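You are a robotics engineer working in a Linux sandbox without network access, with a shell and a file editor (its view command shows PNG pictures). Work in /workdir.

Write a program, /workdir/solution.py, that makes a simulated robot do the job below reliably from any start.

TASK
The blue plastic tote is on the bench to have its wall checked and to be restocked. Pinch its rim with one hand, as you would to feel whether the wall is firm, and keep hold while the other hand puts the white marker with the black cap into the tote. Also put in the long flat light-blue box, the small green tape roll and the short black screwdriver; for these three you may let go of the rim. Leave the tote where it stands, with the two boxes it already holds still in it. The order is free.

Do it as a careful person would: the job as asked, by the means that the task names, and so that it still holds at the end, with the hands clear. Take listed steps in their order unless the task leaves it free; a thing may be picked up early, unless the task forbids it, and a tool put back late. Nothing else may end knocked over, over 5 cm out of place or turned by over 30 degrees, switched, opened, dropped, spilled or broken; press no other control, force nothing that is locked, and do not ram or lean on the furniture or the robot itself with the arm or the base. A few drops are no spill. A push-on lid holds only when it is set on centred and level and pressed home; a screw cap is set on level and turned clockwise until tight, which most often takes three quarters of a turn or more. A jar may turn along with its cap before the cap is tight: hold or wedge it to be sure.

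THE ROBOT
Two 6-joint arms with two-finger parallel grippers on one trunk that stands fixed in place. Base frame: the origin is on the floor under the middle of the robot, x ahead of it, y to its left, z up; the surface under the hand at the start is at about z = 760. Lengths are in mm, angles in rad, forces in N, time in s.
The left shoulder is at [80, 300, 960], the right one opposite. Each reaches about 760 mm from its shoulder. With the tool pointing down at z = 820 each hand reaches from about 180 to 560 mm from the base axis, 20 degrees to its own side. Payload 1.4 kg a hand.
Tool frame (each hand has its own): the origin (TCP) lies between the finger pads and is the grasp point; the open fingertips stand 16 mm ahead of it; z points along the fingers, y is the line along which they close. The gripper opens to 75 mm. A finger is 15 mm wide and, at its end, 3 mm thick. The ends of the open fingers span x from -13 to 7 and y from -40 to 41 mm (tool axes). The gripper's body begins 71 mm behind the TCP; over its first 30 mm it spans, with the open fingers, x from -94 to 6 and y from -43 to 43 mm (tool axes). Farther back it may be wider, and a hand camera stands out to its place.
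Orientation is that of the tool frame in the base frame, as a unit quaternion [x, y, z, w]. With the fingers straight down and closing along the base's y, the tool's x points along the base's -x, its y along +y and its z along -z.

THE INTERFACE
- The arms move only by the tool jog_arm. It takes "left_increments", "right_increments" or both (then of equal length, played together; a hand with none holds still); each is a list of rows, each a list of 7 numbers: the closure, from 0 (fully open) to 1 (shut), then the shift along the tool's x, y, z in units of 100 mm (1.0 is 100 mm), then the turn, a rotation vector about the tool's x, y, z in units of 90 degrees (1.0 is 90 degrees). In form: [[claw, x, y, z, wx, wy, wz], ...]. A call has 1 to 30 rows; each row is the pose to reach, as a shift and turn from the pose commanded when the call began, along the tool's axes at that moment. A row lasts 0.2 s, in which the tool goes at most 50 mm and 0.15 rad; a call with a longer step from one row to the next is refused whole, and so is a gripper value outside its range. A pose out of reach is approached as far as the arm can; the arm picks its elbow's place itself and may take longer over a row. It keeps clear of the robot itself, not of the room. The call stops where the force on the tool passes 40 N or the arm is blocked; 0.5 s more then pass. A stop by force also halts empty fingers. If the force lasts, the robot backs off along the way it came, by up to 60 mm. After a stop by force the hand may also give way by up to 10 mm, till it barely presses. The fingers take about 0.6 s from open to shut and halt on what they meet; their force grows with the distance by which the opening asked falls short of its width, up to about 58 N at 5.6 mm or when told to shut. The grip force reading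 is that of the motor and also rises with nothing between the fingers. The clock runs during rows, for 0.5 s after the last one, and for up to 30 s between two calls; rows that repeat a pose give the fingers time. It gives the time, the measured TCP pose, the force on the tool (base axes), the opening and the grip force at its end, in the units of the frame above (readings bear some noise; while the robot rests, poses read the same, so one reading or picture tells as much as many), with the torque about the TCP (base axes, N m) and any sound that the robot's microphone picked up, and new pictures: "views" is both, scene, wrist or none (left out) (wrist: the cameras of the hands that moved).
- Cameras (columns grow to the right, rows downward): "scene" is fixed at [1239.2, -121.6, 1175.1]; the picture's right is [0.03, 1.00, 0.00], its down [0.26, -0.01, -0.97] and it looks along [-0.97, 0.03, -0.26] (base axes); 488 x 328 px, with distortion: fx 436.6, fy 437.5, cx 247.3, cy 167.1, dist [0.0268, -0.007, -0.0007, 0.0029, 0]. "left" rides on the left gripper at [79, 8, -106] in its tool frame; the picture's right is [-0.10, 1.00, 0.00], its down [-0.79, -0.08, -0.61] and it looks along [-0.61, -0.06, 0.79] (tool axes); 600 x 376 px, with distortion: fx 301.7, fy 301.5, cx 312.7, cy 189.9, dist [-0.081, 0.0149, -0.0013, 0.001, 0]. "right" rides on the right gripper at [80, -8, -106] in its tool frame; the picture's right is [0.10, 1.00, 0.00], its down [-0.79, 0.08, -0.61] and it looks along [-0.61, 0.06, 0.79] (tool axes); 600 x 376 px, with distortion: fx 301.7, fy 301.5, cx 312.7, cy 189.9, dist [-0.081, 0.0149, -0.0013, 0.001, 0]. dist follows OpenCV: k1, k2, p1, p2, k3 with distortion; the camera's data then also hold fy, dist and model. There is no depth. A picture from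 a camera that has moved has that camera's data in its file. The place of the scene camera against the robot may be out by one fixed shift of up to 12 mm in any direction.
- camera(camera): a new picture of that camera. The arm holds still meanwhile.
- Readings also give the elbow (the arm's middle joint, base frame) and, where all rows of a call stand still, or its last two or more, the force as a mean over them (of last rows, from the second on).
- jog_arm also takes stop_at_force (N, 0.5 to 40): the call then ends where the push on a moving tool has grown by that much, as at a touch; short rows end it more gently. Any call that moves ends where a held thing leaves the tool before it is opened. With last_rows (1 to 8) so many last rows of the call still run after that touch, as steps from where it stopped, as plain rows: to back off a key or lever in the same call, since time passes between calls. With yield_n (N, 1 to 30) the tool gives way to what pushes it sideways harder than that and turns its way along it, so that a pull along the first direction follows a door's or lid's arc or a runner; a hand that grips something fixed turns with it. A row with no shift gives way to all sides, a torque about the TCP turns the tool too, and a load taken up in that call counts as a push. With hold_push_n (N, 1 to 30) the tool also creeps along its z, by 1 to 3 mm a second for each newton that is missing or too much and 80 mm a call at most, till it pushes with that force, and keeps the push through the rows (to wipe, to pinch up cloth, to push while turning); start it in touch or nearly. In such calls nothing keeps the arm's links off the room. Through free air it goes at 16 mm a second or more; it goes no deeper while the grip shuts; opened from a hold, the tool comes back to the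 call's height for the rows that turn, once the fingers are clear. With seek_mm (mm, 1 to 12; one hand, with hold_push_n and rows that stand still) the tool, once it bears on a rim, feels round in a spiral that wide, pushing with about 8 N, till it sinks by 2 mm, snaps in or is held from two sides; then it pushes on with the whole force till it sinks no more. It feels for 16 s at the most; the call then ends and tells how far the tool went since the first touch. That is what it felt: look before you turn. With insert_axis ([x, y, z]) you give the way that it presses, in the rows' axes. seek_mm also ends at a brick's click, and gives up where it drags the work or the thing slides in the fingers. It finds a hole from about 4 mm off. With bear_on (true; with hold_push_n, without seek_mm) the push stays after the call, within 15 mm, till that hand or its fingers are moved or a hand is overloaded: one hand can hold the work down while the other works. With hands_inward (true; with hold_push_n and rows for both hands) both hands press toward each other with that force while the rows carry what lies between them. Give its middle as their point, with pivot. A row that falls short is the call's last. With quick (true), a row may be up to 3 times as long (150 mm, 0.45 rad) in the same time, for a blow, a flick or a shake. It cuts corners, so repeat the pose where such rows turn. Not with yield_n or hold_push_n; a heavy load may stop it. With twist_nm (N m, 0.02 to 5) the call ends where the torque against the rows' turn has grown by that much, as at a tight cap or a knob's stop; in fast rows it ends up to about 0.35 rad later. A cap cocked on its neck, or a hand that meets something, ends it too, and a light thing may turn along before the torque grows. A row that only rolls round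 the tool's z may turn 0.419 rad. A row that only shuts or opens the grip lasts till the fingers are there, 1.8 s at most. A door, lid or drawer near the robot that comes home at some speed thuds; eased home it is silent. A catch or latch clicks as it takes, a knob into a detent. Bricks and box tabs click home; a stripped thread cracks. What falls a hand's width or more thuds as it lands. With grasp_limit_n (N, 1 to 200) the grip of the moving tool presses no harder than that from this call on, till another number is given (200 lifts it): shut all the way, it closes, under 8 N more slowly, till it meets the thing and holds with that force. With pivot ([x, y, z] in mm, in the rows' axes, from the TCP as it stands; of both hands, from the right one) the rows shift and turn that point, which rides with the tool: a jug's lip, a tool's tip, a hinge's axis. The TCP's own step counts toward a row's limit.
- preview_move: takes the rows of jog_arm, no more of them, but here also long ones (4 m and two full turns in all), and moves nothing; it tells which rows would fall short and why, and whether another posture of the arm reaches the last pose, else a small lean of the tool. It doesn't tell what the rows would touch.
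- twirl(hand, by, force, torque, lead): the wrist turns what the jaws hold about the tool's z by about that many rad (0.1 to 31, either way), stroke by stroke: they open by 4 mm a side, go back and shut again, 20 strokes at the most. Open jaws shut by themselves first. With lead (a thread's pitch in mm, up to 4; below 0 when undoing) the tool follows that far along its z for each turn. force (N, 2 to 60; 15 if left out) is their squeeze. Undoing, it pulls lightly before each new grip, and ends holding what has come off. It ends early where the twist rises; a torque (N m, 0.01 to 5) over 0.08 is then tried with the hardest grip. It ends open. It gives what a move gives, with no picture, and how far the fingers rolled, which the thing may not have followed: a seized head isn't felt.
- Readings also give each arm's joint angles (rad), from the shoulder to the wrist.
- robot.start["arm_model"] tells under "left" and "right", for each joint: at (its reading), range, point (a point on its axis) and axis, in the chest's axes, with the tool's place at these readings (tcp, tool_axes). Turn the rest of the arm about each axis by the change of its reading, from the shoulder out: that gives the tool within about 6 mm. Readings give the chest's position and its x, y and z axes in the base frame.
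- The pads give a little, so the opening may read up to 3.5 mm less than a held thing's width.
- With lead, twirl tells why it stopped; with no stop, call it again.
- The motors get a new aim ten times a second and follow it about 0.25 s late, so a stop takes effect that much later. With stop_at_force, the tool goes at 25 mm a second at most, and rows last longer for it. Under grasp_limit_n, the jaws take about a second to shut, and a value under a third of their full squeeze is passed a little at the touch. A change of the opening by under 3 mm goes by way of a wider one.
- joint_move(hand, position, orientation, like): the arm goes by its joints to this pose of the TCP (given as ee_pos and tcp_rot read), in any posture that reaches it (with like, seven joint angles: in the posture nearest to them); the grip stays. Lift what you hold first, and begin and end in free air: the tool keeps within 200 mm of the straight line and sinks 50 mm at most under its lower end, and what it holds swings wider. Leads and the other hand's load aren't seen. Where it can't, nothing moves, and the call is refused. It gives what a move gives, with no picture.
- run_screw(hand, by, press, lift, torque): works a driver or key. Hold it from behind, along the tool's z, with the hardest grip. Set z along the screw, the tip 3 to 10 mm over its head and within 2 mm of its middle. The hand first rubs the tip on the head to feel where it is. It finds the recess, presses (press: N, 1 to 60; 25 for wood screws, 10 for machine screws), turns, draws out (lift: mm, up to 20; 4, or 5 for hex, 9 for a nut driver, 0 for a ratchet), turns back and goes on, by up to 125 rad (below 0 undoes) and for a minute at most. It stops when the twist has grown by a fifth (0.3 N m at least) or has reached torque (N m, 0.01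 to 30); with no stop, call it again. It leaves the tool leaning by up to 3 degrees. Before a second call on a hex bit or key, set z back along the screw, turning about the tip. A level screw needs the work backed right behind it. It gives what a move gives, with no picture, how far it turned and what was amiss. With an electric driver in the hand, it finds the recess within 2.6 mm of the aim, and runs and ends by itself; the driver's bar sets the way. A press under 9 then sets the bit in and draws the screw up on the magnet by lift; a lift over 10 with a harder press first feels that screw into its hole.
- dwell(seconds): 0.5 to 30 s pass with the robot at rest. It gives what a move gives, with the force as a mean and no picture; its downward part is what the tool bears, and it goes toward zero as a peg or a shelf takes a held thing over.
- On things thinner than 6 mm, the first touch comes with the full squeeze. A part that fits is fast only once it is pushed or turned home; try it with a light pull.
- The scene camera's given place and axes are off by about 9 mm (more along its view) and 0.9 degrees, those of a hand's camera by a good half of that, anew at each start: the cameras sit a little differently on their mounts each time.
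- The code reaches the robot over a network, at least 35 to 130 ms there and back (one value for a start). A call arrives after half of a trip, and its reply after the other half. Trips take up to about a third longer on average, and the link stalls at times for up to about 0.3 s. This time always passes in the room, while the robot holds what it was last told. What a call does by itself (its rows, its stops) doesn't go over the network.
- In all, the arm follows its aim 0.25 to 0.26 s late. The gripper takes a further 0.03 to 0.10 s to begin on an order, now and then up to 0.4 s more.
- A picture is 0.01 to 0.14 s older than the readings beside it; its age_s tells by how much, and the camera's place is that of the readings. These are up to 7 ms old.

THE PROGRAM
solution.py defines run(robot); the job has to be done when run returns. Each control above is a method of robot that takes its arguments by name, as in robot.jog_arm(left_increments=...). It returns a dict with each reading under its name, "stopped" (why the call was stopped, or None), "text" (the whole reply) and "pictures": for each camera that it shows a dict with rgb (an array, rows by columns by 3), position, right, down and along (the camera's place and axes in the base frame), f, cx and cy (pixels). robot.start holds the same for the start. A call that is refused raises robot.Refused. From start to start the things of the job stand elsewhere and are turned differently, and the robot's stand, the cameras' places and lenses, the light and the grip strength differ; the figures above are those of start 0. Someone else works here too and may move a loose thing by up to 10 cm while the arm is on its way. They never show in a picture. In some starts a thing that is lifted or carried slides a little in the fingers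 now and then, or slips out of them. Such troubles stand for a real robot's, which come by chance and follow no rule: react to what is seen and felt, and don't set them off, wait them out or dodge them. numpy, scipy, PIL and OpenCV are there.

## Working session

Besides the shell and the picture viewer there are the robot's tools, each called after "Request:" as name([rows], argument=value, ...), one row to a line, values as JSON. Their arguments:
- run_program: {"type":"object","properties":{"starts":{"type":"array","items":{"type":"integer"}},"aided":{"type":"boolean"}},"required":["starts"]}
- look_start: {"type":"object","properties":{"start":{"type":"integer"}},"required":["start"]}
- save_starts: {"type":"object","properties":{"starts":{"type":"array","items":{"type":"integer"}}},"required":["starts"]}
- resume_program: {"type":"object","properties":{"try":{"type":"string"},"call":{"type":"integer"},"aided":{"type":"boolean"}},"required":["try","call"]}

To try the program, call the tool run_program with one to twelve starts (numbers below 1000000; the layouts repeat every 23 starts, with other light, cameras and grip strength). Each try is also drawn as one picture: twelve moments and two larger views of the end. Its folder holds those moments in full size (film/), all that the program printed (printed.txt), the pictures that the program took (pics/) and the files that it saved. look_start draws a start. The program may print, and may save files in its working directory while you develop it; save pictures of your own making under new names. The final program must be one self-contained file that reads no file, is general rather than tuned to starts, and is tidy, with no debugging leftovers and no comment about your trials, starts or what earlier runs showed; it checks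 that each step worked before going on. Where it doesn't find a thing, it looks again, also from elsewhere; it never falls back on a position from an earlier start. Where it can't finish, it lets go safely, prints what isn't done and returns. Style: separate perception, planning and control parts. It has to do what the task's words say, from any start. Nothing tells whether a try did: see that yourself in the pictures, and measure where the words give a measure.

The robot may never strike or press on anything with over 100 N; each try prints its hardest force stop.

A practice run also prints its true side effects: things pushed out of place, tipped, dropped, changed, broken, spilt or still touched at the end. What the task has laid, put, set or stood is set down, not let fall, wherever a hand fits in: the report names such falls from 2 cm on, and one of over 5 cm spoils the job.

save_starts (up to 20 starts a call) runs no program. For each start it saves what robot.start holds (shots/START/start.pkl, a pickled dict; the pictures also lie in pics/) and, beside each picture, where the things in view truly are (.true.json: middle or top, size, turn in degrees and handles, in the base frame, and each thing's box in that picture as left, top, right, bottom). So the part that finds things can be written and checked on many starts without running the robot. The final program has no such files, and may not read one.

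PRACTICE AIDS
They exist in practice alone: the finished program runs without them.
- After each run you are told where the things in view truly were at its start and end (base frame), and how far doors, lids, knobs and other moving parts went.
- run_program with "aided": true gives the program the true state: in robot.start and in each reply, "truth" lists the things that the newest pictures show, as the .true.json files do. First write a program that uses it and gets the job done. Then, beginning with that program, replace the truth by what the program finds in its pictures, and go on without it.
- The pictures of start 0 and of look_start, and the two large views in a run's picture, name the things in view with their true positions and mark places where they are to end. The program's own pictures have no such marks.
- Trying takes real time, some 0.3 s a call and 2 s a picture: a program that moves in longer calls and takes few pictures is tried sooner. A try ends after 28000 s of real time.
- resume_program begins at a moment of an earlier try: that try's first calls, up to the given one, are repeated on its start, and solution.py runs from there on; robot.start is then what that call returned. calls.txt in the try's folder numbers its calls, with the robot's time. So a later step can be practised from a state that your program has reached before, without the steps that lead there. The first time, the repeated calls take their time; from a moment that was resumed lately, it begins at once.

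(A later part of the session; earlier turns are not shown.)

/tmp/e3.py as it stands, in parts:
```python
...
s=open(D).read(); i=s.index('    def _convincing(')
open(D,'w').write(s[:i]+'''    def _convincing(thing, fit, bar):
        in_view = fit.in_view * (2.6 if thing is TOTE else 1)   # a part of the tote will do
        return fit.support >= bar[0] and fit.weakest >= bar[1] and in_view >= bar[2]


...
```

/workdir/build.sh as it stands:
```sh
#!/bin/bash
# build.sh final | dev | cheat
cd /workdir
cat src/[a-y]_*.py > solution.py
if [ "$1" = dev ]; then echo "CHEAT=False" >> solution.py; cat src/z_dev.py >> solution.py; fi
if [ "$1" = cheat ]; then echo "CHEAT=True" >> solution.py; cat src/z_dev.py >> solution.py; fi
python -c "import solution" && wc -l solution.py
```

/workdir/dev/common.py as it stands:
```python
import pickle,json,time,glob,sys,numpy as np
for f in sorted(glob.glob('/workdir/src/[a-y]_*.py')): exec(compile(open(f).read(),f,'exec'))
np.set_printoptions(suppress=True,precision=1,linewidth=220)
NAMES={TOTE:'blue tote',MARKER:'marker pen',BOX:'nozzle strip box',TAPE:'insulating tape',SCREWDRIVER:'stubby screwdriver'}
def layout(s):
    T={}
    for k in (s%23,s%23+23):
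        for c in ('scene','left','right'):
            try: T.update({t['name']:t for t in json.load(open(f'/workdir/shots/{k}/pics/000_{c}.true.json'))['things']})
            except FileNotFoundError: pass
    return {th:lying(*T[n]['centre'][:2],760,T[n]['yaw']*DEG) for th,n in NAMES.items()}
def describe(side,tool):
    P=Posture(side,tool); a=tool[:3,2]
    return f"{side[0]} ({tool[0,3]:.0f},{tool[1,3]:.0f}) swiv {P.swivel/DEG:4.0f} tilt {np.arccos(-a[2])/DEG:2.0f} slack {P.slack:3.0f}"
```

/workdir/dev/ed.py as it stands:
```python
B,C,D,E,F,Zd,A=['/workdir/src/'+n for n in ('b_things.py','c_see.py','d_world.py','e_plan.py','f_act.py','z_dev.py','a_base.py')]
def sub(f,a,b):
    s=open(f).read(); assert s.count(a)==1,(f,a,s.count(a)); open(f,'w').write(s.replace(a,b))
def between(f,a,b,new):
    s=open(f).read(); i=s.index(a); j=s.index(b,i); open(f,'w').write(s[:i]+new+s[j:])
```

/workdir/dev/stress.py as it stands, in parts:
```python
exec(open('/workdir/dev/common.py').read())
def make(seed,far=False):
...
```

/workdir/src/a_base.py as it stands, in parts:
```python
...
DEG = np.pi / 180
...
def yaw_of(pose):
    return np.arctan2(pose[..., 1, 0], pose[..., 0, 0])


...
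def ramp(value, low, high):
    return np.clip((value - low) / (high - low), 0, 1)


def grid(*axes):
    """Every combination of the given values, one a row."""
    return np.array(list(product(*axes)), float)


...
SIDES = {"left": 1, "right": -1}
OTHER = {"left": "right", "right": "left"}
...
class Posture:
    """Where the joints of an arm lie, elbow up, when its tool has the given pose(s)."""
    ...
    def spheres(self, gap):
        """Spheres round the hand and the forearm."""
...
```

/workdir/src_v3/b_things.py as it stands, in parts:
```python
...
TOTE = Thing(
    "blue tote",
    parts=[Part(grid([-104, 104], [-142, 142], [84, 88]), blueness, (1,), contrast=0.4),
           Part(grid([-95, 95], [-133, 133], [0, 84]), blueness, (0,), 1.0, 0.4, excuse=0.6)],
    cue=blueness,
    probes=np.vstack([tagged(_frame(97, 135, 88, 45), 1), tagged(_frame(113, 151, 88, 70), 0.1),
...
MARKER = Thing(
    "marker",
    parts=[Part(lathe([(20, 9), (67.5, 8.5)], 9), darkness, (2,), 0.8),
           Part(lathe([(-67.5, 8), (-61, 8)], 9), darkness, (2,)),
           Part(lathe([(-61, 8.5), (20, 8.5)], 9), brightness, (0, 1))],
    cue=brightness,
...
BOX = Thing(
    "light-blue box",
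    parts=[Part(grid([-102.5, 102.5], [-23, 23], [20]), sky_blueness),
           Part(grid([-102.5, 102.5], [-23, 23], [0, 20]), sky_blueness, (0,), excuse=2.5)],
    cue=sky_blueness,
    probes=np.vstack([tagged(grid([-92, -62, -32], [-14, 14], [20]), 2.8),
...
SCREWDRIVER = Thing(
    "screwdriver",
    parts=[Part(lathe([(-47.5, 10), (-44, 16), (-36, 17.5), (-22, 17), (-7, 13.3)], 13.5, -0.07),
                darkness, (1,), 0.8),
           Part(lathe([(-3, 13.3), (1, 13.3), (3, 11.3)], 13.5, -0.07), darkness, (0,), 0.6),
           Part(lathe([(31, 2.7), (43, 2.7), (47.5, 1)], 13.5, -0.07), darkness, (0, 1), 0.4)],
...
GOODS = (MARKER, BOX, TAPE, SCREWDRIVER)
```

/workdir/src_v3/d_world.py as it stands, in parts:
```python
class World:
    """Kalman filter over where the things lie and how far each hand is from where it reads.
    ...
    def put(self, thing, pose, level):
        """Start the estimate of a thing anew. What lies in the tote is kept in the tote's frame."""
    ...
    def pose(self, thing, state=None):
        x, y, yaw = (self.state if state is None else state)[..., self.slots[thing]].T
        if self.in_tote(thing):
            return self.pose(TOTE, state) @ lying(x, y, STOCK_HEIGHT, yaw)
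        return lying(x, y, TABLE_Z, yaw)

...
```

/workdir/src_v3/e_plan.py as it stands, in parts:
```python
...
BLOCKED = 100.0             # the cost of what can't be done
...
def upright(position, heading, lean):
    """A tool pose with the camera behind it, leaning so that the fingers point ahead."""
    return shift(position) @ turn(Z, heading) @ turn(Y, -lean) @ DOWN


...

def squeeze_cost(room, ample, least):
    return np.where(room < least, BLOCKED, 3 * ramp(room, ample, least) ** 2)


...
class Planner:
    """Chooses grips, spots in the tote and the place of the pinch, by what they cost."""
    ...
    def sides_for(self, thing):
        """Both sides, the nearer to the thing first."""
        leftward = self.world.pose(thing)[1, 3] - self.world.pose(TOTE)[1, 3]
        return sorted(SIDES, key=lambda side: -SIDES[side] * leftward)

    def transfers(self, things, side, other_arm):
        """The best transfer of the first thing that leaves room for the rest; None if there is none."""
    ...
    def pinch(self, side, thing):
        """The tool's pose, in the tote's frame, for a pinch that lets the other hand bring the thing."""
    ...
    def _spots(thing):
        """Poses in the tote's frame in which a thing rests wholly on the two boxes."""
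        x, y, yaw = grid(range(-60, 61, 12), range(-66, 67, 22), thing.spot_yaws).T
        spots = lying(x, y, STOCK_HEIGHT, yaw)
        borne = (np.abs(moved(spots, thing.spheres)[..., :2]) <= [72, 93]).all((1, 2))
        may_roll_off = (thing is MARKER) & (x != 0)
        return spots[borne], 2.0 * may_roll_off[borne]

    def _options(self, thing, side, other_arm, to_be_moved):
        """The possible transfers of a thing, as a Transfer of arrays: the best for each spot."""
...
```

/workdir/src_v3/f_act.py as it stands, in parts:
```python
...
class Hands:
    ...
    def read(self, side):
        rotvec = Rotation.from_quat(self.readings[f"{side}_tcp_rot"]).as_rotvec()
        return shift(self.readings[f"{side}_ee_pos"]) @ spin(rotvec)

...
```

```bash
cd /workdir && cat dev/s_far.txt | cut -c1-170
```

```text
0 | tote | [565.  35.] | 108 | marke r 2.3 [ -2. -22.] | light l 4.3 [-48.   0.] | tape  l 2.3 [ 48. -66.] | screw r 4.1 [38. 45.] | 6s
1 | tote | [535.  29.] | 73 | marke r 3.3 [ 4. 22.] | light l 6.8 [47.  0.] | tape  l 1.1 [-48.  66.] | screw r 1.9 [-46. -44.] | 10s
2 | tote | [546.  -3.] | 141 | marke r 3.6 [ 61. -22.] | light l 7.0 [-47.   0.] | tape  l 3.7 [24. 66.] | screw r 3.0 [ 12. -44.] | 13s
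3 | tote | [518.   8.] | 71 | marke r 2.6 [  4. -22.] | light l 6.0 [47.  0.] | tape  l 1.1 [-48.  66.] | screw r 1.4 [-48. -44.] | 12s
4 | tote | [550.  52.] | 29 | marke r 7.6 [-58.  22.] | light l 3.6 [49.  0.] | tape  l 2.6 [-12.  66.] | screw r 3.8 [-18. -44.] | 12s
5 | tote | [562.  34.] | 103 | marke r 5.3 [59.  0.] | light l 2.4 [-48.   0.] | tape  l 7.1 [11. 45.] | screw r 2.8 [ 24. -44.] | 9s
6 | tote | [532.   8.] | 33 | marke r 2.2 [  4. -22.] | light l 6.8 [47. -0.] | tape  l 1.1 [-48.  66.] | screw r 2.9 [-44. -44.] | 11s
7 | tote | [556. -39.] | 81 | marke r 2.9 [ 4. 22.] | light l 6.8 [47. -0.] | tape  l 2.6 [-48.  66.] | screw r 1.5 [-38. -23.] | 9s
8 | tote | [569.  26.] | 104 | marke r 5.3 [59.  0.] | light l 2.9 [-48.   0.] | tape  l 3.7 [ 12. -66.] | screw r 4.5 [12. 22.] | 8s
9 | tote | [518.  -6.] | 100 | marke r 6.4 [ -4. -22.] | light l 6.9 [-47.  -0.] | tape  l 1.5 [ 48. -66.] | screw r 2.6 [48. 22.] | 6s
10 | tote | [542.   6.] | 94 | marke r 4.8 [-4. 22.] | light l 6.1 [-47.   0.] | tape  l 1.7 [ 48. -66.] | screw r 1.7 [48. 44.] | 10s
11 | tote | [527.   6.] | 10 | marke r 2.3 [2. 0.] | light l 2.3 [-48.   0.] | tape  l 3.1 [48. 66.] | screw r 2.8 [ 38. -70.] | 11s
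12 | tote | [526.   7.] | 93 | marke r 3.9 [-4. 22.] | light l 5.9 [-47.   0.] | tape  l 1.7 [ 48. -66.] | screw r 3.0 [46. 22.] | 10s
13 | tote | [554. -38.] | 94 | marke r 3.8 [ -4. -22.] | light l 6.8 [-47.   0.] | tape  l 2.8 [ 48. -66.] | screw r 1.6 [38. 23.] | 10s
14 | tote | [521.  10.] | 130 | marke r 3.2 [ -1. -22.] | light l 3.7 [-48.   0.] | tape  l 2.2 [ 48. -66.] | screw r 1.7 [48. 44.] | 11s
15 | tote | [510.  -8.] | 129 | marke r 1.9 [ -2. -22.] | light l 5.1 [-47.  -0.] | tape  l 1.9 [ 48. -66.] | screw r 3.0 [50. 22.] | 14s
16 | tote | [557.  20.] | 142 | marke r 5.6 [ 62. -22.] | light l 6.5 [-47.   0.] | tape  l 3.3 [24. 66.] | screw r 3.3 [ 12. -44.] | 10s
17 | tote | [536.  35.] | 133 | marke r 3.6 [ 61. -22.] | light l 3.0 [-48.   0.] | tape  l 3.4 [24. 66.] | screw r 2.4 [ 12. -44.] | 11s
18 | tote | [535.   3.] | 91 | marke r 3.7 [-4. 22.] | light l 6.1 [-47.  -0.] | tape  l 1.5 [ 48. -66.] | screw r 2.3 [48. 44.] | 12s
19 | tote | [514.   3.] | 8 | marke r 4.2 [  2. -22.] | light l 2.2 [-48.   0.] | tape  l 1.4 [48. 66.] | screw r 4.5 [ 52. -44.] | 11s
20 | tote | [538. -65.] | 8 | marke r 3.3 [1. 0.] | light l 3.6 [-48.   0.] | tape  l 5.7 [48. 66.] | screw r 2.4 [ 37. -68.] | 12s
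21 | tote | [536.   2.] | 19 | marke r 2.9 [2. 0.] | light l 2.4 [-48.   0.] | tape  l 3.2 [48. 66.] | screw r 3.8 [ 38. -70.] | 11s
22 | tote | [524. -26.] | 133 | marke r 3.2 [ 61. -22.] | light l 5.6 [-47.   0.] | tape  l 4.1 [24. 66.] | screw r 1.9 [ 12. -44.] | 11s
23 | tote | [552.  40.] | 45 | marke r 6.2 [  4. -22.] | light l 6.4 [47.  0.] | tape  l 1.3 [-36.  66.] | screw r 3.9 [-43. -47.] | 9s
24 | tote | [523.  -7.] | 2 | marke r 4.5 [  4. -22.] | light l 2.7 [-48.   0.] | tape  l 1.6 [48. 66.] | screw r 4.4 [ 52. -44.] | 6s
25 | tote | [531.  14.] | 100 | marke r 5.0 [-4. 22.] | light l 5.9 [-47.  -0.] | tape  l 1.5 [ 48. -66.] | screw r 4.1 [48. 22.] | 10s
26 | tote | [529. -67.] | 77 | marke r 2.1 [  4. -22.] | light l 10.2 [47. -0.] | tape  l 2.4 [-48.  66.] | screw r 1.3 [-48. -44.] | 13s
27 | tote | [520. -13.] | 116 | marke r 2.3 [ -2. -22.] | light l 4.2 [-48.   0.] | tape  l 1.9 [ 48. -66.] | screw r 1.4 [48. 44.] | 11s
28 | tote | [553. -67.] | 68 | marke r 2.1 [  4. -22.] | light l 6.4 [47.  0.] | tape  l 2.6 [-36.  66.] | screw r 2.1 [-48. -22.] | 9s
29 | tote | [563.  20.] | 66 | marke r 3.3 [ 4. 22.] | light l 6.8 [47.  0.] | tape  l 1.9 [-48.  66.] | screw r 4.1 [-44. -42.] | 8s
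30 | tote | [531.  12.] | 2 | marke r 1.6 [  2. -22.] | light l 2.5 [-48.   0.] | tape  l 1.6 [48. 66.] | screw r 5.9 [ 54. -44.] | 11s
31 | tote | [562.  22.] | 131 | marke r 3.8 [ 61. -22.] | light l 5.3 [-47.  -0.] | tape  l 6.1 [24. 67.] | screw r 3.1 [ 12. -44.] | 8s
32 | tote | [543. -55.] | 116 | marke r 3.9 [ 60. -22.] | light l 5.8 [-47.  -0.] | tape  l 4.7 [ 12. -66.] | screw r 2.5 [22. 45.] | 11s
33 | tote | [539. -29.] | 9 | marke r 3.2 [2. 0.] | light l 2.9 [-48.   0.] | tape  l 4.9 [48. 65.] | screw r 2.8 [ 38. -70.] | 8s
34 | tote | [542.  -8.] | 54 | marke r 3.4 [ 4. 22.] | light l 6.8 [47.  0.] | tape  l 1.8 [-48.  66.] | screw r 1.6 [-32. -44.] | 10s
35 | tote | [525.  19.] | 161 | marke r 1.1 [  1. -22.] | light l 4.6 [-48.   0.] | tape  l 1.6 [48. 66.] | screw r 2.8 [ 50. -44.] | 10s
36 | tote | [523.   6.] | 145 | marke r 0.8 [  0. -22.] | light l 4.8 [-47.  -0.] | tape  l 4.1 [36. 66.] | screw r 1.6 [ 48. -44.] | 12s
37 | tote | [533. -15.] | 73 | marke r 3.1 [ 4. 22.] | light l 6.9 [47.  0.] | tape  l 1.6 [-48.  66.] | screw r 2.4 [-34. -44.] | 10s
38 | tote | [517.  11.] | 48 | marke r 3.2 [  4. -22.] | light l 5.9 [47. -0.] | tape  l 1.2 [-48.  66.] | screw r 1.5 [-46. -44.] | 12s
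39 | tote | [542. -65.] | 110 | marke r 4.0 [60. 22.] | light l 7.6 [-47.  -0.] | tape  l 3.8 [ 24. -66.] | screw r 2.7 [12. 44.] | 10s
```

```bash
cd /workdir && cat > dev/t11.py <<'E'
exec(open('/workdir/dev/common.py').read())
w=World(); L=layout(11)
for th,P in L.items(): w.put(th,P,760.)
pl=Planner(w)
pin=pl.pinch('left',MARKER); tool=w.pose(TOTE)@pin
rem=list(GOODS)
while rem:
    th=rem[0]; side=pl.sides_for(th)[0]
    other=Posture('left',tool).spheres(12) if th is MARKER else Posture(OTHER[side],upright([300,-330*SIDES[side],1000],0,.2)).spheres(75)
    for t in rem:
        o=pl._options(t,pl.sides_for(t)[0],other if t is th else None,rem)
        print('  opt',t.name,len(o.cost),[(tuple(s[:2,3].round().astype(int).tolist()),round(float(yaw_of(s)/DEG)),round(float(c),1)) for s,c in zip(o.spot,o.cost) if s[0,3]>15 and (t is SCREWDRIVER or t is BOX)])
    tr=pl.transfers(rem,side,other)
    if tr is None: print('   ',th.name,'NONE'); rem.pop(0); continue
    print(th.name,tr.cost,tr.spot[:2,3]); w.put(th,w.pose(TOTE)@tr.spot,826.); rem.pop(0)
E
python dev/t11.py
```

```text
  opt marker 27 []
  opt light-blue box 9 [((25, 0), -90, 4.3), ((37, 0), -90, 4.7), ((49, 0), -90, 6.7)]
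  opt tape roll 286 []
  opt screwdriver 234 [((24, -64), 0, 1.3), ((25, -68), 30, 1.3), ((26, -62), -30, 1.8), ((18, -44), 90, 2.3), ((17, -41), -60, 2.7), ((24, -44), 30, 1.4), ((24, -44), 0, 1.4), ((26, -45), 60, 1.8), ((26, -40), -30, 2.0), ((30, -44), 90, 2.6), ((29, -41), -60, 4.2), ((38, -45), 60, 2.0), ((42, -44), 90, 3.3), ((52, -46), 60, 2.3), ((54, -44), 90, 4.9), ((18, -22), 90, 2.4), ((17, -19), -60, 4.2), ((24, -22), 30, 1.4), ((24, -20), 0, 1.6), ((28, -24), 60, 1.9), ((26, -18), -30, 2.3), ((30, -22), 90, 2.8), ((40, -24), 60, 2.1), ((42, -22), 90, 3.7), ((52, -24), 60, 2.6), ((54, -22), 90, 5.4), ((18, 0), 90, 2.6), ((25, -2), 30, 1.8), ((24, 0), 0, 1.9), ((28, -2), 60, 2.2), ((27, 5), -30, 2.7), ((30, 0), 90, 3.1), ((40, -2), 60, 2.4), ((42, 0), 90, 4.1), ((53, -3), 60, 3.2), ((54, 0), 90, 6.2), ((16, 20), 60, 2.1), ((15, 27), -30, 2.7), ((18, 22), 90, 2.9), ((24, 24), 0, 2.0), ((24, 22), 30, 2.0), ((28, 20), 60, 2.2), ((27, 27), -30, 3.0), ((30, 22), 90, 3.7), ((41, 19), 60, 3.0), ((42, 22), 90, 5.6), ((53, 19), 60, 3.2), ((16, 42), 60, 2.2), ((15, 49), -30, 3.0), ((18, 44), 90, 3.5), ((25, 42), 30, 2.2), ((24, 48), 0, 2.5), ((29, 41), 60, 3.0), ((27, 49), -30, 3.5), ((30, 44), 90, 4.8), ((40, 42), 60, 3.1), ((53, 41), 60, 3.6), ((15, 71), -30, 3.7), ((24, 70), 0, 2.7), ((25, 64), 30, 3.5), ((27, 71), -30, 4.8)]
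marker 3.024788622659733 [  3.7 -22. ]
  opt light-blue box 1 []
  opt tape roll 53 []
  opt screwdriver 46 [((15, 71), -30, 4.6), ((27, 71), -30, 6.4)]
light-blue box 2.4763101974116877 [-48.   0.]
  opt tape roll 20 []
  opt screwdriver 0 []
tape roll 1.6083820544849066 [48. 66.]
  opt screwdriver 0 []
    screwdriver NONE
```

```bash
cd /workdir && python - <<'E'
exec(open('/workdir/dev/ed.py').read())
sub(E,'''def squeeze_cost(room, ample, least):
    return np.where(room < least, BLOCKED, 3 * ramp(room, ample, least) ** 2)
''','''def squeeze_cost(room, ample, tight):
    """Nothing with ample room; a little less room than tight is a last resort."""
    least = tight - 4
    return np.where(room < least, BLOCKED, 3 * ramp(room, ample, tight) ** 2 + 12 * ramp(room, tight, least))
''')
sub(E,"x, y, yaw = grid(range(-60, 61, 12), range(-66, 67, 22), thing.spot_yaws).T","x, y, yaw = grid([*range(-60, 61, 12), -52, 52], range(-66, 67, 22), thing.spot_yaws).T")
E
python dev/t11.py | cut -c1-250; sed -i 's/w.put(th,w.pose(TOTE)@tr.spot,826.)$/w.put(th,w.pose(TOTE)@shift(np.r_[rng.normal(0,4,2),0])@tr.spot@turn(Z,rng.normal(0,3)*DEG),826.)/' dev/stress.py; grep -n 'w.put' dev/stress.py
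export OMP_NUM_THREADS=1 OPENBLAS_NUM_THREADS=1; timeout 520 python dev/stress.py far 'range(40)' > dev/s_far.txt 2>&1 & 
timeout 520 python dev/stress.py far 'range(40,80)' > dev/s_all.txt 2>&1; wait; wc -l dev/s_far.txt dev/s_all.txt; grep NO dev/s_far.txt dev/s_all.txt
```

```text
  opt marker 36 []
  opt light-blue box 11 [((25, 0), -90, 4.3), ((37, 0), -90, 4.7), ((49, 0), -90, 6.7), ((53, 0), -90, 8.6)]
  opt tape roll 313 []
  opt screwdriver 273 [((24, -64), 0, 1.3), ((25, -68), 30, 1.3), ((26, -62), -30, 1.8), ((18, -44), 90, 2.3), ((17, -41), -60, 2.7), ((24, -44), 30, 1.4), ((24, -44), 0, 1.4), ((26, -45), 60, 1.8), ((26, -40), -30, 2.0), ((30, -44), 90, 2.6), ((29, 
marker 5.485144213464436 [ 3.7 22. ]
  opt light-blue box 5 [((49, 0), -90, 16.7), ((53, 0), -90, 9.3)]
  opt tape roll 90 []
  opt screwdriver 101 [((24, -66), 30, 2.4), ((24, -60), 0, 17.5), ((30, -44), 90, 9.5), ((42, -44), 90, 3.7), ((38, -45), 60, 6.5), ((50, -45), 60, 4.0), ((54, -44), 90, 4.9), ((58, -44), 90, 6.1), ((66, -44), 90, 22.3), ((54, -22), 90, 7.1), ((58, 
light-blue box 2.4763101974116877 [-48.   0.]
  opt tape roll 22 []
  opt screwdriver 13 [((23, -64), 30, 6.5), ((30, -44), 90, 10.5), ((42, -44), 90, 3.8), ((38, -45), 60, 6.5), ((50, -45), 60, 4.0), ((54, -44), 90, 4.9), ((58, -44), 90, 6.1), ((66, -44), 90, 22.3), ((54, -22), 90, 7.1), ((58, -22), 90, 6.9), ((54, 
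tape roll 3.811654759532605 [48. 66.]
  opt screwdriver 10 [((23, -64), 30, 6.5), ((30, -44), 90, 10.5), ((42, -44), 90, 3.8), ((38, -45), 60, 6.5), ((50, -45), 60, 4.0), ((54, -44), 90, 4.9), ((58, -44), 90, 6.1), ((66, -44), 90, 22.3), ((54, -22), 90, 7.7), ((58, -22), 90, 7.6)]
screwdriver 3.7544594981968005 [ 42.3 -44. ]
14:    for th,P in L.items(): w.put(th,P,760.)
32:        w.put(th,w.pose(TOTE)@shift(np.r_[rng.normal(0,4,2),0])@tr.spot@turn(Z,rng.normal(0,3)*DEG),826.)
   40 dev/s_far.txt
   40 dev/s_all.txt
   80 total
```

```bash
cd /workdir && ./build.sh dev
```

```text
1652 solution.py
```

Request:
run_program(starts=[149,151,155,157,172,180,152,145,150,148], aided=true)

```text
start 149: the program ran to its end; ended at 212 s after 137 calls; force stops 0; side effects: none; picture: runs/015_start149/film.png
truly, at the start (base frame, mm): marker pen middle [519.0, -236.0, 769.0], turned 116.0 degrees; blue tote middle [550.0, 33.0, 804.0], turned -171.0 degrees; nozzle strip box middle [532.0, 298.0, 770.0], turned -25.0 degrees; insulating tape middle [516.0, 414.0, 769.0], turned 175.0 degrees; stubby screwdriver middle [507.0, -456.0, 776.0], turned -43.0 degrees; swab box middle [508.0, 26.0, 795.0], turned -81.0 degrees; lint-free foam pad middle [685.0, -325.0, 776.0]; tool drawer middle [530.0, 360.0, 609.0], slid to 0.0 (shut 0.0, open 340.0); filter box middle [594.0, 30.0, 795.0], turned -81.0 degrees; blue print button middle [735.0, -212.0, 788.0], slid to -0.0 (shut 0.0, open 4.0); cartridge drawer middle [530.0, -90.0, 609.0], slid to 0.0 (shut 0.0, open 340.0); bench scale tare button middle [684.0, -525.0, 779.0], slid to -0.0 (shut 0.0, open 2.0); ink cartridge middle [777.0, 260.0, 835.0], turned -90.0 degrees; tape drawer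 middle [530.0, -540.0, 609.0], slid to 0.0 (shut 0.0, open 340.0); proof printer power switch middle [800.0, -212.0, 790.0], turned to 90.0 degrees (shut 0.0, open 90.0); bench scale middle [770.0, -470.0, 769.0], turned -90.0 degrees
truly, at the end (base frame, mm): marker pen middle [552.0, 11.0, 833.0], turned 99.0 degrees; blue tote middle [550.0, 33.0, 804.0], turned -171.0 degrees; nozzle strip box middle [597.0, 40.0, 836.0], turned -80.0 degrees; insulating tape middle [493.0, 85.0, 835.0], turned 179.0 degrees; stubby screwdriver middle [512.0, -15.0, 842.0], turned 100.0 degrees; swab box middle [504.0, 21.0, 795.0], turned -81.0 degrees; lint-free foam pad middle [685.0, -325.0, 776.0]
truly, parts that move: tool drawer slides from 0 (shut) to 340 (open) mm: 0 at the start, 0 to 0 on the way, 0 at the end; blue print button slides from 0 (shut) to 4 (open) mm: -0 at the start, -0 to -0 on the way, -0 at the end; cartridge drawer slides from 0 (shut) to 340 (open) mm: 0 at the start, 0 to 0 on the way, 0 at the end; bench scale tare button slides from 0 (shut) to 2 (open) mm: -0 at the start, -0 to -0 on the way, -0 at the end; tape drawer slides from 0 (shut) to 340 (open) mm: 0 at the start, 0 to 0 on the way, 0 at the end; proof printer power switch turns from 0 (shut) to 90 (open) degrees: 90 at the start, 90 to 90 on the way, 90 at the end; proof head slides from 0 (shut) to 350 (open) mm: 0 at the start, 0 to 0 on the way, 0 at the end
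The marker is in the tote.
The light-blue box is in the tote.
The tape roll is in the tote.
The screwdriver is in the tote.

start 151: the program ran to its end; ended at 224 s after 136 calls; force stops 0; side effects: none; picture: runs/015_start151/film.png
truly, at the start (base frame, mm): marker pen middle [508.0, -377.0, 769.0], turned -67.0 degrees; blue tote middle [451.0, -82.0, 804.0], turned -174.0 degrees; nozzle strip box middle [553.0, 299.0, 770.0], turned -89.0 degrees; insulating tape middle [475.0, 359.0, 769.0], turned -99.0 degrees; stubby screwdriver middle [378.0, -385.0, 776.0], turned -36.0 degrees; tape drawer middle [480.0, -590.0, 609.0], slid to 0.0 (shut 0.0, open 340.0); ink cartridge middle [727.0, 210.0, 835.0], turned -90.0 degrees; lint-free foam pad middle [635.0, -375.0, 776.0]; swab box middle [408.0, -87.0, 795.0], turned -84.0 degrees; proof head middle [792.0, 210.0, 865.0], slid to 0.0 (shut 0.0, open 350.0); filter box middle [495.0, -87.0, 795.0], turned -84.0 degrees; bench scale middle [720.0, -520.0, 769.0], turned -90.0 degrees; ink pad middle [685.0, -770.0, 768.0], turned -90.0 degrees; proof sheet middle [740.0, 30.0, 782.0], its own corners [[686.0, 103.0, 782.0], [689.0, -45.0, 782.0], [794.0, -43.0, 782.0], [791.0, 105.0, 782.0]], 100% lying open; proof sheet middle [805.0, 440.0, 760.0], its own corners [[758.0, 517.0, 760.0], [747.0, 370.0, 760.0], [852.0, 363.0, 760.0], [863.0, 510.0, 760.0]], 100% lying open
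truly, at the end (base frame, mm): marker pen middle [455.0, -100.0, 834.0], turned 96.0 degrees; blue tote middle [451.0, -82.0, 804.0], turned -174.0 degrees; nozzle strip box middle [402.0, -84.0, 836.0], turned -84.0 degrees; insulating tape middle [491.0, -13.0, 835.0], turned -105.0 degrees; stubby screwdriver middle [503.0, -118.0, 842.0], turned 98.0 degrees; swab box middle [409.0, -87.0, 795.0], turned -84.0 degrees; filter box middle [495.0, -87.0, 795.0], turned -84.0 degrees; lint-free foam pad middle [635.0, -375.0, 776.0]; tool drawer middle [480.0, 310.0, 609.0], slid to 0.0 (shut 0.0, open 340.0); blue print button middle [685.0, -262.0, 788.0], slid to -0.0 (shut 0.0, open 4.0)
truly, parts that move: tape drawer slides from 0 (shut) to 340 (open) mm: 0 at the start, 0 to 0 on the way, 0 at the end; proof head slides from 0 (shut) to 350 (open) mm: 0 at the start, 0 to 0 on the way, 0 at the end; tool drawer slides from 0 (shut) to 340 (open) mm: 0 at the start, 0 to 0 on the way, 0 at the end; blue print button slides from 0 (shut) to 4 (open) mm: -0 at the start, -0 to -0 on the way, -0 at the end; bench scale tare button slides from 0 (shut) to 2 (open) mm: -0 at the start, -0 to -0 on the way, -0 at the end; cartridge drawer slides from 0 (shut) to 340 (open) mm: 0 at the start, 0 to 0 on the way, 0 at the end; proof printer power switch turns from 0 (shut) to 90 (open) degrees: 90 at the start, 90 to 90 on the way, 90 at the end
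The marker is in the tote.
The light-blue box is in the tote.
The tape roll is in the tote.
The screwdriver is in the tote.

start 155: the program ran to its end; ended at 213 s after 138 calls; force stops 0; side effects: none; picture: runs/015_start155/film.png
truly, at the start (base frame, mm): marker pen middle [434.0, -154.0, 769.0], turned -176.0 degrees; blue tote middle [477.0, 61.0, 804.0], turned 173.0 degrees; nozzle strip box middle [478.0, 394.0, 770.0], turned 97.0 degrees; insulating tape middle [565.0, 487.0, 769.0], turned 177.0 degrees; stubby screwdriver middle [595.0, -414.0, 776.0], turned 148.0 degrees; swab box middle [434.0, 66.0, 795.0], turned -97.0 degrees; filter box middle [519.0, 46.0, 795.0], turned -97.0 degrees; lint-free foam pad middle [685.0, -275.0, 776.0]; tool drawer middle [530.0, 410.0, 609.0], slid to 0.0 (shut 0.0, open 340.0); bench scale tare button middle [684.0, -475.0, 779.0], slid to -0.0 (shut 0.0, open 2.0); tape drawer middle [530.0, -490.0, 609.0], slid to 0.0 (shut 0.0, open 340.0); blue print button middle [735.0, -162.0, 788.0], slid to -0.0 (shut 0.0, open 4.0); ink cartridge middle [777.0, 310.0, 835.0], turned -90.0 degrees; rubber stamp middle [680.0, -565.0, 799.0], turned -90.0 degrees; cartridge drawer middle [530.0, -40.0, 609.0], slid to 0.0 (shut 0.0, open 340.0); bench scale middle [770.0, -420.0, 769.0], turned -90.0 degrees
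truly, at the end (base frame, mm): marker pen middle [472.0, 43.0, 835.0], turned -97.0 degrees; blue tote middle [477.0, 60.0, 804.0], turned 173.0 degrees; nozzle strip box middle [427.0, 70.0, 836.0], turned -97.0 degrees; insulating tape middle [532.0, 119.0, 835.0], turned 171.0 degrees; stubby screwdriver middle [524.0, 14.0, 842.0], turned -97.0 degrees; swab box middle [434.0, 66.0, 795.0], turned -97.0 degrees; filter box middle [515.0, 46.0, 795.0], turned -98.0 degrees; lint-free foam pad middle [685.0, -275.0, 776.0]
truly, parts that move: tool drawer slides from 0 (shut) to 340 (open) mm: 0 at the start, 0 to 0 on the way, 0 at the end; bench scale tare button slides from 0 (shut) to 2 (open) mm: -0 at the start, -0 to -0 on the way, -0 at the end; tape drawer slides from 0 (shut) to 340 (open) mm: 0 at the start, 0 to 0 on the way, 0 at the end; blue print button slides from 0 (shut) to 4 (open) mm: -0 at the start, -0 to -0 on the way, -0 at the end; cartridge drawer slides from 0 (shut) to 340 (open) mm: 0 at the start, 0 to 0 on the way, 0 at the end; proof printer power switch turns from 0 (shut) to 90 (open) degrees: 90 at the start, 90 to 90 on the way, 90 at the end; proof head slides from 0 (shut) to 350 (open) mm: 0 at the start, 0 to 0 on the way, 0 at the end
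The marker is in the tote.
The light-blue box is in the tote.
The tape roll is in the tote.
The screwdriver is in the tote.

start 157: the program ran to its end; ended at 229 s after 136 calls; force stops 0; side effects: none; picture: runs/015_start157/film.png
truly, at the start (base frame, mm): marker pen middle [469.0, -383.0, 769.0], turned -3.0 degrees; blue tote middle [499.0, -78.0, 804.0], turned 13.0 degrees; nozzle strip box middle [371.0, 249.0, 770.0], turned -101.0 degrees; insulating tape middle [487.0, 377.0, 769.0], turned -169.0 degrees; stubby screwdriver middle [472.0, -495.0, 776.0], turned -84.0 degrees; filter box middle [455.0, -78.0, 795.0], turned 103.0 degrees; lint-free foam pad middle [635.0, -375.0, 776.0]; tool drawer middle [480.0, 310.0, 609.0], slid to 0.0 (shut 0.0, open 340.0); swab box middle [541.0, -68.0, 795.0], turned 103.0 degrees; blue print button middle [685.0, -262.0, 788.0], slid to -0.0 (shut 0.0, open 4.0); cartridge drawer middle [480.0, -140.0, 609.0], slid to 0.0 (shut 0.0, open 340.0); ink cartridge middle [727.0, 210.0, 835.0], turned -90.0 degrees; bench scale tare button middle [634.0, -575.0, 779.0], slid to -0.0 (shut 0.0, open 2.0); lab beaker middle [770.0, -380.0, 807.0], turned -90.0 degrees; proof head middle [792.0, 210.0, 865.0], slid to 0.0 (shut 0.0, open 350.0); bench scale middle [720.0, -520.0, 769.0], turned -90.0 degrees
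truly, at the end (base frame, mm): marker pen middle [503.0, -90.0, 834.0], turned 103.0 degrees; blue tote middle [500.0, -78.0, 804.0], turned 13.0 degrees; nozzle strip box middle [450.0, -83.0, 836.0], turned 102.0 degrees; insulating tape middle [531.0, -5.0, 835.0], turned 162.0 degrees; stubby screwdriver middle [569.0, -105.0, 842.0], turned 103.0 degrees; filter box middle [455.0, -78.0, 795.0], turned 103.0 degrees; lint-free foam pad middle [635.0, -375.0, 776.0]; swab box middle [541.0, -69.0, 795.0], turned 103.0 degrees; tool drawer middle [480.0, 310.0, 609.0], slid to 0.0 (shut 0.0, open 340.0); blue print button middle [685.0, -262.0, 788.0], slid to -0.0 (shut 0.0, open 4.0)
truly, parts that move: tool drawer slides from 0 (shut) to 340 (open) mm: 0 at the start, 0 to 0 on the way, 0 at the end; blue print button slides from 0 (shut) to 4 (open) mm: -0 at the start, -0 to -0 on the way, -0 at the end; cartridge drawer slides from 0 (shut) to 340 (open) mm: 0 at the start, 0 to 0 on the way, 0 at the end; bench scale tare button slides from 0 (shut) to 2 (open) mm: -0 at the start, -0 to -0 on the way, -0 at the end; proof head slides from 0 (shut) to 350 (open) mm: 0 at the start, 0 to 0 on the way, 0 at the end; proof printer power switch turns from 0 (shut) to 90 (open) degrees: 90 at the start, 90 to 90 on the way, 90 at the end; tape drawer slides from 0 (shut) to 340 (open) mm: 0 at the start, 0 to 0 on the way, 0 at the end; cleaner spray bottle trigger turns from 0 (shut) to 20 (open) degrees: -0 at the start, -0 to -0 on the way, -0 at the end
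The marker is in the tote.
The light-blue box is in the tote.
The tape roll is in the tote.
The screwdriver is in the tote.

start 172: the program ran to its end; ended at 214 s after 137 calls; force stops 0; side effects: none; picture: runs/015_start172/film.png
truly, at the start (base frame, mm): marker pen middle [519.0, -236.0, 769.0], turned 116.0 degrees; blue tote middle [550.0, 33.0, 804.0], turned -171.0 degrees; nozzle strip box middle [532.0, 298.0, 770.0], turned -25.0 degrees; insulating tape middle [516.0, 414.0, 769.0], turned 175.0 degrees; stubby screwdriver middle [507.0, -456.0, 776.0], turned -43.0 degrees; lint-free foam pad middle [685.0, -325.0, 776.0]; swab box middle [508.0, 26.0, 795.0], turned -81.0 degrees; tool drawer middle [530.0, 360.0, 609.0], slid to 0.0 (shut 0.0, open 340.0); filter box middle [594.0, 30.0, 795.0], turned -81.0 degrees; blue print button middle [735.0, -212.0, 788.0], slid to -0.0 (shut 0.0, open 4.0); cartridge drawer middle [530.0, -90.0, 609.0], slid to 0.0 (shut 0.0, open 340.0); bench scale tare button middle [684.0, -525.0, 779.0], slid to -0.0 (shut 0.0, open 2.0); ink cartridge middle [777.0, 260.0, 835.0], turned -90.0 degrees; tape drawer middle [530.0, -540.0, 609.0], slid to 0.0 (shut 0.0, open 340.0); proof printer power switch middle [800.0, -212.0, 790.0], turned to 90.0 degrees (shut 0.0, open 90.0); bench scale middle [770.0, -470.0, 769.0], turned -90.0 degrees
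truly, at the end (base frame, mm): marker pen middle [554.0, 14.0, 835.0], turned 99.0 degrees; blue tote middle [550.0, 33.0, 804.0], turned -171.0 degrees; nozzle strip box middle [500.0, 29.0, 836.0], turned -81.0 degrees; insulating tape middle [588.0, 106.0, 835.0], turned 168.0 degrees; stubby screwdriver middle [622.0, -1.0, 842.0], turned 100.0 degrees; swab box middle [508.0, 26.0, 795.0], turned -81.0 degrees; lint-free foam pad middle [685.0, -325.0, 776.0]
truly, parts that move: tool drawer slides from 0 (shut) to 340 (open) mm: 0 at the start, 0 to 0 on the way, 0 at the end; blue print button slides from 0 (shut) to 4 (open) mm: -0 at the start, -0 to -0 on the way, -0 at the end; cartridge drawer slides from 0 (shut) to 340 (open) mm: 0 at the start, 0 to 0 on the way, 0 at the end; bench scale tare button slides from 0 (shut) to 2 (open) mm: -0 at the start, -0 to -0 on the way, -0 at the end; tape drawer slides from 0 (shut) to 340 (open) mm: 0 at the start, 0 to 0 on the way, 0 at the end; proof printer power switch turns from 0 (shut) to 90 (open) degrees: 90 at the start, 90 to 90 on the way, 90 at the end; proof head slides from 0 (shut) to 350 (open) mm: 0 at the start, 0 to 0 on the way, 0 at the end; cleaner spray bottle trigger turns from 0 (shut) to 20 (open) degrees: -0 at the start, -0 to -0 on the way, -0 at the end
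The marker is in the tote.
The light-blue box is in the tote.
The tape roll is in the tote.
The screwdriver is in the tote.

start 180: the program ran to its end; ended at 246 s after 156 calls; force stops 0; side effects: none; picture: runs/015_start180/film.png
truly, at the start (base frame, mm): marker pen middle [469.0, -383.0, 769.0], turned -3.0 degrees; blue tote middle [499.0, -78.0, 804.0], turned 13.0 degrees; nozzle strip box middle [371.0, 249.0, 770.0], turned -101.0 degrees; insulating tape middle [487.0, 377.0, 769.0], turned -169.0 degrees; stubby screwdriver middle [472.0, -495.0, 776.0], turned -84.0 degrees; filter box middle [455.0, -78.0, 795.0], turned 103.0 degrees; lint-free foam pad middle [635.0, -375.0, 776.0]; swab box middle [541.0, -68.0, 795.0], turned 103.0 degrees; blue print button middle [685.0, -262.0, 788.0], slid to -0.0 (shut 0.0, open 4.0); cartridge drawer middle [480.0, -140.0, 609.0], slid to 0.0 (shut 0.0, open 340.0); ink cartridge middle [727.0, 210.0, 835.0], turned -90.0 degrees; proof printer power switch middle [750.0, -262.0, 790.0], turned to 90.0 degrees (shut 0.0, open 90.0); bench scale tare button middle [634.0, -575.0, 779.0], slid to -0.0 (shut 0.0, open 2.0); lab beaker middle [770.0, -380.0, 807.0], turned -90.0 degrees; proof head middle [792.0, 210.0, 865.0], slid to 0.0 (shut 0.0, open 350.0); bench scale middle [720.0, -520.0, 769.0], turned -90.0 degrees
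truly, at the end (base frame, mm): marker pen middle [504.0, -92.0, 835.0], turned 103.0 degrees; blue tote middle [500.0, -79.0, 804.0], turned 13.0 degrees; nozzle strip box middle [450.0, -83.0, 836.0], turned 103.0 degrees; insulating tape middle [532.0, -5.0, 835.0], turned 156.0 degrees; stubby screwdriver middle [571.0, -105.0, 842.0], turned 102.0 degrees; filter box middle [456.0, -80.0, 795.0], turned 103.0 degrees; lint-free foam pad middle [635.0, -375.0, 776.0]; swab box middle [541.0, -68.0, 795.0], turned 102.0 degrees; tool drawer middle [480.0, 310.0, 609.0], slid to 0.0 (shut 0.0, open 340.0); blue print button middle [685.0, -262.0, 788.0], slid to -0.0 (shut 0.0, open 4.0)
truly, parts that move: blue print button slides from 0 (shut) to 4 (open) mm: -0 at the start, -0 to -0 on the way, -0 at the end; cartridge drawer slides from 0 (shut) to 340 (open) mm: 0 at the start, 0 to 0 on the way, 0 at the end; proof printer power switch turns from 0 (shut) to 90 (open) degrees: 90 at the start, 90 to 90 on the way, 90 at the end; bench scale tare button slides from 0 (shut) to 2 (open) mm: -0 at the start, -0 to -0 on the way, -0 at the end; proof head slides from 0 (shut) to 350 (open) mm: 0 at the start, 0 to 0 on the way, 0 at the end; tape drawer slides from 0 (shut) to 340 (open) mm: 0 at the start, 0 to 0 on the way, 0 at the end; tool drawer slides from 0 (shut) to 340 (open) mm: 0 at the start, 0 to 0 on the way, 0 at the end; cleaner spray bottle trigger turns from 0 (shut) to 20 (open) degrees: -0 at the start, -0 to -0 on the way, -0 at the end
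The marker is in the tote.
The light-blue box is in the tote.
The tape roll is in the tote.
The screwdriver is in the tote.

start 152: the program ran to its end; ended at 329 s after 197 calls; force stops 0; side effects: none; picture: runs/015_start152/film.png
truly, at the start (base frame, mm): marker pen middle [478.0, -241.0, 769.0], turned 151.0 degrees; blue tote middle [451.0, -11.0, 804.0], turned 57.0 degrees; nozzle strip box middle [422.0, 289.0, 770.0], turned 40.0 degrees; insulating tape middle [473.0, 497.0, 769.0], turned -67.0 degrees; stubby screwdriver middle [530.0, -379.0, 776.0], turned -111.0 degrees; lint-free foam pad middle [635.0, -275.0, 776.0]; filter box middle [419.0, -42.0, 795.0], turned 147.0 degrees; swab box middle [475.0, 25.0, 795.0], turned 147.0 degrees; blue print button middle [685.0, -162.0, 788.0], slid to -0.0 (shut 0.0, open 4.0); ink cartridge middle [727.0, 310.0, 835.0], turned -90.0 degrees; bench scale middle [720.0, -420.0, 769.0], turned -90.0 degrees; rubber stamp middle [630.0, -565.0, 799.0], turned -90.0 degrees; lab beaker middle [770.0, -280.0, 807.0], turned -90.0 degrees; cartridge drawer middle [480.0, -40.0, 609.0], slid to 0.0 (shut 0.0, open 340.0); proof printer power switch middle [750.0, -162.0, 790.0], turned to 90.0 degrees (shut 0.0, open 90.0); proof head middle [792.0, 310.0, 865.0], slid to 0.0 (shut 0.0, open 350.0)
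truly, at the end (base frame, mm): marker pen middle [472.0, -26.0, 834.0], turned 146.0 degrees; blue tote middle [451.0, -12.0, 804.0], turned 57.0 degrees; nozzle strip box middle [471.0, 30.0, 836.0], turned -33.0 degrees; insulating tape middle [369.0, -16.0, 835.0], turned -115.0 degrees; stubby screwdriver middle [462.0, -74.0, 835.0], turned -31.0 degrees; filter box middle [418.0, -44.0, 795.0], turned 146.0 degrees; lint-free foam pad middle [635.0, -275.0, 776.0]; swab box middle [474.0, 24.0, 795.0], turned 147.0 degrees
truly, parts that move: blue print button slides from 0 (shut) to 4 (open) mm: -0 at the start, -0 to -0 on the way, -0 at the end; cartridge drawer slides from 0 (shut) to 340 (open) mm: 0 at the start, 0 to 0 on the way, 0 at the end; proof printer power switch turns from 0 (shut) to 90 (open) degrees: 90 at the start, 90 to 90 on the way, 90 at the end; proof head slides from 0 (shut) to 350 (open) mm: 0 at the start, 0 to 0 on the way, 0 at the end; tape drawer slides from 0 (shut) to 340 (open) mm: 0 at the start, 0 to 0 on the way, 0 at the end; tool drawer slides from 0 (shut) to 340 (open) mm: 0 at the start, 0 to 0 on the way, 0 at the end; bench scale tare button slides from 0 (shut) to 2 (open) mm: -0 at the start, -0 to -0 on the way, -0 at the end
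screwdriver: the screwdriver isn't seen where it was
screwdriver: it has slipped out of the fingers
screwdriver: the screwdriver isn't seen where it was
The marker is in the tote.
The light-blue box is in the tote.
The tape roll is in the tote.
The screwdriver is in the tote.

start 145: the program ran to its end; ended at 240 s after 148 calls; force stops 0; side effects: none; picture: runs/015_start145/film.png
truly, at the start (base frame, mm): marker pen middle [561.0, -244.0, 769.0], turned 61.0 degrees; blue tote middle [527.0, 2.0, 804.0], turned 14.0 degrees; nozzle strip box middle [519.0, 318.0, 770.0], turned 8.0 degrees; insulating tape middle [518.0, 568.0, 769.0], turned -31.0 degrees; stubby screwdriver middle [578.0, -417.0, 776.0], turned -166.0 degrees; lint-free foam pad middle [685.0, -275.0, 776.0]; filter box middle [483.0, 1.0, 795.0], turned 104.0 degrees; tool drawer middle [530.0, 410.0, 609.0], slid to 0.0 (shut 0.0, open 340.0); swab box middle [569.0, 13.0, 795.0], turned 104.0 degrees; bench scale tare button middle [684.0, -475.0, 779.0], slid to -0.0 (shut 0.0, open 2.0); tape drawer middle [530.0, -490.0, 609.0], slid to 0.0 (shut 0.0, open 340.0); blue print button middle [735.0, -162.0, 788.0], slid to -0.0 (shut 0.0, open 4.0); ink cartridge middle [777.0, 310.0, 835.0], turned -90.0 degrees; rubber stamp middle [680.0, -565.0, 799.0], turned -90.0 degrees; cartridge drawer middle [530.0, -40.0, 609.0], slid to 0.0 (shut 0.0, open 340.0); bench scale middle [770.0, -420.0, 769.0], turned -90.0 degrees
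truly, at the end (base frame, mm): marker pen middle [526.0, 8.0, 833.0], turned 104.0 degrees; blue tote middle [528.0, 2.0, 804.0], turned 14.0 degrees; nozzle strip box middle [475.0, -4.0, 836.0], turned -76.0 degrees; insulating tape middle [557.0, 77.0, 835.0], turned -48.0 degrees; stubby screwdriver middle [571.0, -54.0, 842.0], turned -134.0 degrees; filter box middle [480.0, 0.0, 795.0], turned 104.0 degrees
truly, parts that move: tool drawer slides from 0 (shut) to 340 (open) mm: 0 at the start, 0 to 0 on the way, 0 at the end; bench scale tare button slides from 0 (shut) to 2 (open) mm: -0 at the start, -0 to -0 on the way, -0 at the end; tape drawer slides from 0 (shut) to 340 (open) mm: 0 at the start, 0 to 0 on the way, 0 at the end; blue print button slides from 0 (shut) to 4 (open) mm: -0 at the start, -0 to -0 on the way, -0 at the end; cartridge drawer slides from 0 (shut) to 340 (open) mm: 0 at the start, 0 to 0 on the way, 0 at the end; proof printer power switch turns from 0 (shut) to 90 (open) degrees: 90 at the start, 90 to 90 on the way, 90 at the end; proof head slides from 0 (shut) to 350 (open) mm: 0 at the start, 0 to 0 on the way, 0 at the end
screwdriver: the screwdriver isn't seen where it was
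The marker is in the tote.
The light-blue box is in the tote.
The tape roll is in the tote.
The screwdriver is in the tote.

start 150: the program ran to its end; ended at 232 s after 151 calls; force stops 0; side effects: none; picture: runs/015_start150/film.png
truly, at the start (base frame, mm): marker pen middle [505.0, -289.0, 769.0], turned 11.0 degrees; blue tote middle [540.0, -50.0, 804.0], turned 0.0 degrees; nozzle strip box middle [572.0, 171.0, 770.0], turned 162.0 degrees; insulating tape middle [623.0, 471.0, 769.0], turned -37.0 degrees; stubby screwdriver middle [548.0, -370.0, 776.0], turned -159.0 degrees; filter box middle [497.0, -40.0, 795.0], turned 90.0 degrees; tool drawer middle [530.0, 310.0, 609.0], slid to 0.0 (shut 0.0, open 340.0); lint-free foam pad middle [685.0, -375.0, 776.0]; swab box middle [583.0, -50.0, 795.0], turned 90.0 degrees; cartridge drawer middle [530.0, -140.0, 609.0], slid to 0.0 (shut 0.0, open 340.0); blue print button middle [735.0, -262.0, 788.0], slid to -0.0 (shut 0.0, open 4.0); ink cartridge middle [777.0, 210.0, 835.0], turned -90.0 degrees; proof printer power switch middle [800.0, -262.0, 790.0], turned to 90.0 degrees (shut 0.0, open 90.0); tape drawer middle [530.0, -590.0, 609.0], slid to 0.0 (shut 0.0, open 340.0); lab beaker middle [820.0, -380.0, 807.0], turned -90.0 degrees; bench scale middle [770.0, -520.0, 769.0], turned -90.0 degrees
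truly, at the end (base frame, mm): marker pen middle [541.0, -42.0, 834.0], turned 89.0 degrees; blue tote middle [541.0, -50.0, 804.0], turned 0.0 degrees; nozzle strip box middle [494.0, -53.0, 836.0], turned 90.0 degrees; insulating tape middle [591.0, 13.0, 835.0], turned -91.0 degrees; stubby screwdriver middle [580.0, -116.0, 842.0], turned -150.0 degrees; filter box middle [496.0, -40.0, 795.0], turned 89.0 degrees
truly, parts that move: tool drawer slides from 0 (shut) to 340 (open) mm: 0 at the start, 0 to 0 on the way, 0 at the end; cartridge drawer slides from 0 (shut) to 340 (open) mm: 0 at the start, 0 to 0 on the way, 0 at the end; blue print button slides from 0 (shut) to 4 (open) mm: -0 at the start, -0 to -0 on the way, -0 at the end; proof printer power switch turns from 0 (shut) to 90 (open) degrees: 90 at the start, 90 to 90 on the way, 90 at the end; tape drawer slides from 0 (shut) to 340 (open) mm: 0 at the start, 0 to 0 on the way, 0 at the end; bench scale tare button slides from 0 (shut) to 2 (open) mm: -0 at the start, -0 to -0 on the way, -0 at the end; proof head slides from 0 (shut) to 350 (open) mm: 0 at the start, 0 to 0 on the way, 0 at the end; cleaner spray bottle trigger turns from 0 (shut) to 20 (open) degrees: -0 at the start, -0 to -0 on the way, -0 at the end
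light-blue box: the light-blue box lies 27 mm and 6 degrees from where it was thought to be
light-blue box: the light-blue box lies 24 mm and 5 degrees from where it was thought to be
The marker is in the tote.
The light-blue box is in the tote.
The tape roll is in the tote.
The screwdriver is in the tote.

start 148: the program ran to its end; ended at 235 s after 155 calls; force stops 0; side effects: none; picture: runs/015_start148/film.png
truly, at the start (base frame, mm): marker pen middle [554.0, -239.0, 769.0], turned 81.0 degrees; blue tote middle [527.0, -10.0, 804.0], turned -92.0 degrees; nozzle strip box middle [443.0, 269.0, 770.0], turned 4.0 degrees; insulating tape middle [629.0, 320.0, 769.0], turned 76.0 degrees; stubby screwdriver middle [559.0, -362.0, 776.0], turned -179.0 degrees; swab box middle [526.0, -53.0, 795.0], turned -2.0 degrees; lint-free foam pad middle [685.0, -325.0, 776.0]; tool drawer middle [530.0, 360.0, 609.0], slid to 0.0 (shut 0.0, open 340.0); filter box middle [538.0, 33.0, 795.0], turned -2.0 degrees; blue print button middle [735.0, -212.0, 788.0], slid to -0.0 (shut 0.0, open 4.0); cartridge drawer middle [530.0, -90.0, 609.0], slid to 0.0 (shut 0.0, open 340.0); tape drawer middle [530.0, -540.0, 609.0], slid to 0.0 (shut 0.0, open 340.0); ink cartridge middle [777.0, 260.0, 835.0], turned -90.0 degrees; bench scale middle [770.0, -470.0, 769.0], turned -90.0 degrees; proof printer power switch middle [800.0, -212.0, 790.0], turned to 90.0 degrees (shut 0.0, open 90.0); lab beaker middle [820.0, -330.0, 807.0], turned -90.0 degrees
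truly, at the end (base frame, mm): marker pen middle [510.0, -12.0, 832.0], turned -2.0 degrees; blue tote middle [527.0, -10.0, 804.0], turned -92.0 degrees; nozzle strip box middle [524.0, 36.0, 836.0], turned -2.0 degrees; insulating tape middle [465.0, -63.0, 835.0], turned 13.0 degrees; stubby screwdriver middle [573.0, -45.0, 842.0], turned -180.0 degrees; swab box middle [527.0, -56.0, 795.0], turned -3.0 degrees
truly, parts that move: tool drawer slides from 0 (shut) to 340 (open) mm: 0 at the start, 0 to 0 on the way, 0 at the end; blue print button slides from 0 (shut) to 4 (open) mm: -0 at the start, -0 to -0 on the way, -0 at the end; cartridge drawer slides from 0 (shut) to 340 (open) mm: 0 at the start, 0 to 0 on the way, 0 at the end; tape drawer slides from 0 (shut) to 340 (open) mm: 0 at the start, 0 to 0 on the way, 0 at the end; proof printer power switch turns from 0 (shut) to 90 (open) degrees: 90 at the start, 90 to 90 on the way, 90 at the end; bench scale tare button slides from 0 (shut) to 2 (open) mm: -0 at the start, -0 to -0 on the way, -0 at the end; proof head slides from 0 (shut) to 350 (open) mm: 0 at the start, 0 to 0 on the way, 0 at the end
light-blue box: the light-blue box isn't seen where it was
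The marker is in the tote.
The light-blue box is in the tote.
The tape roll is in the tote.
The screwdriver is in the tote.
```

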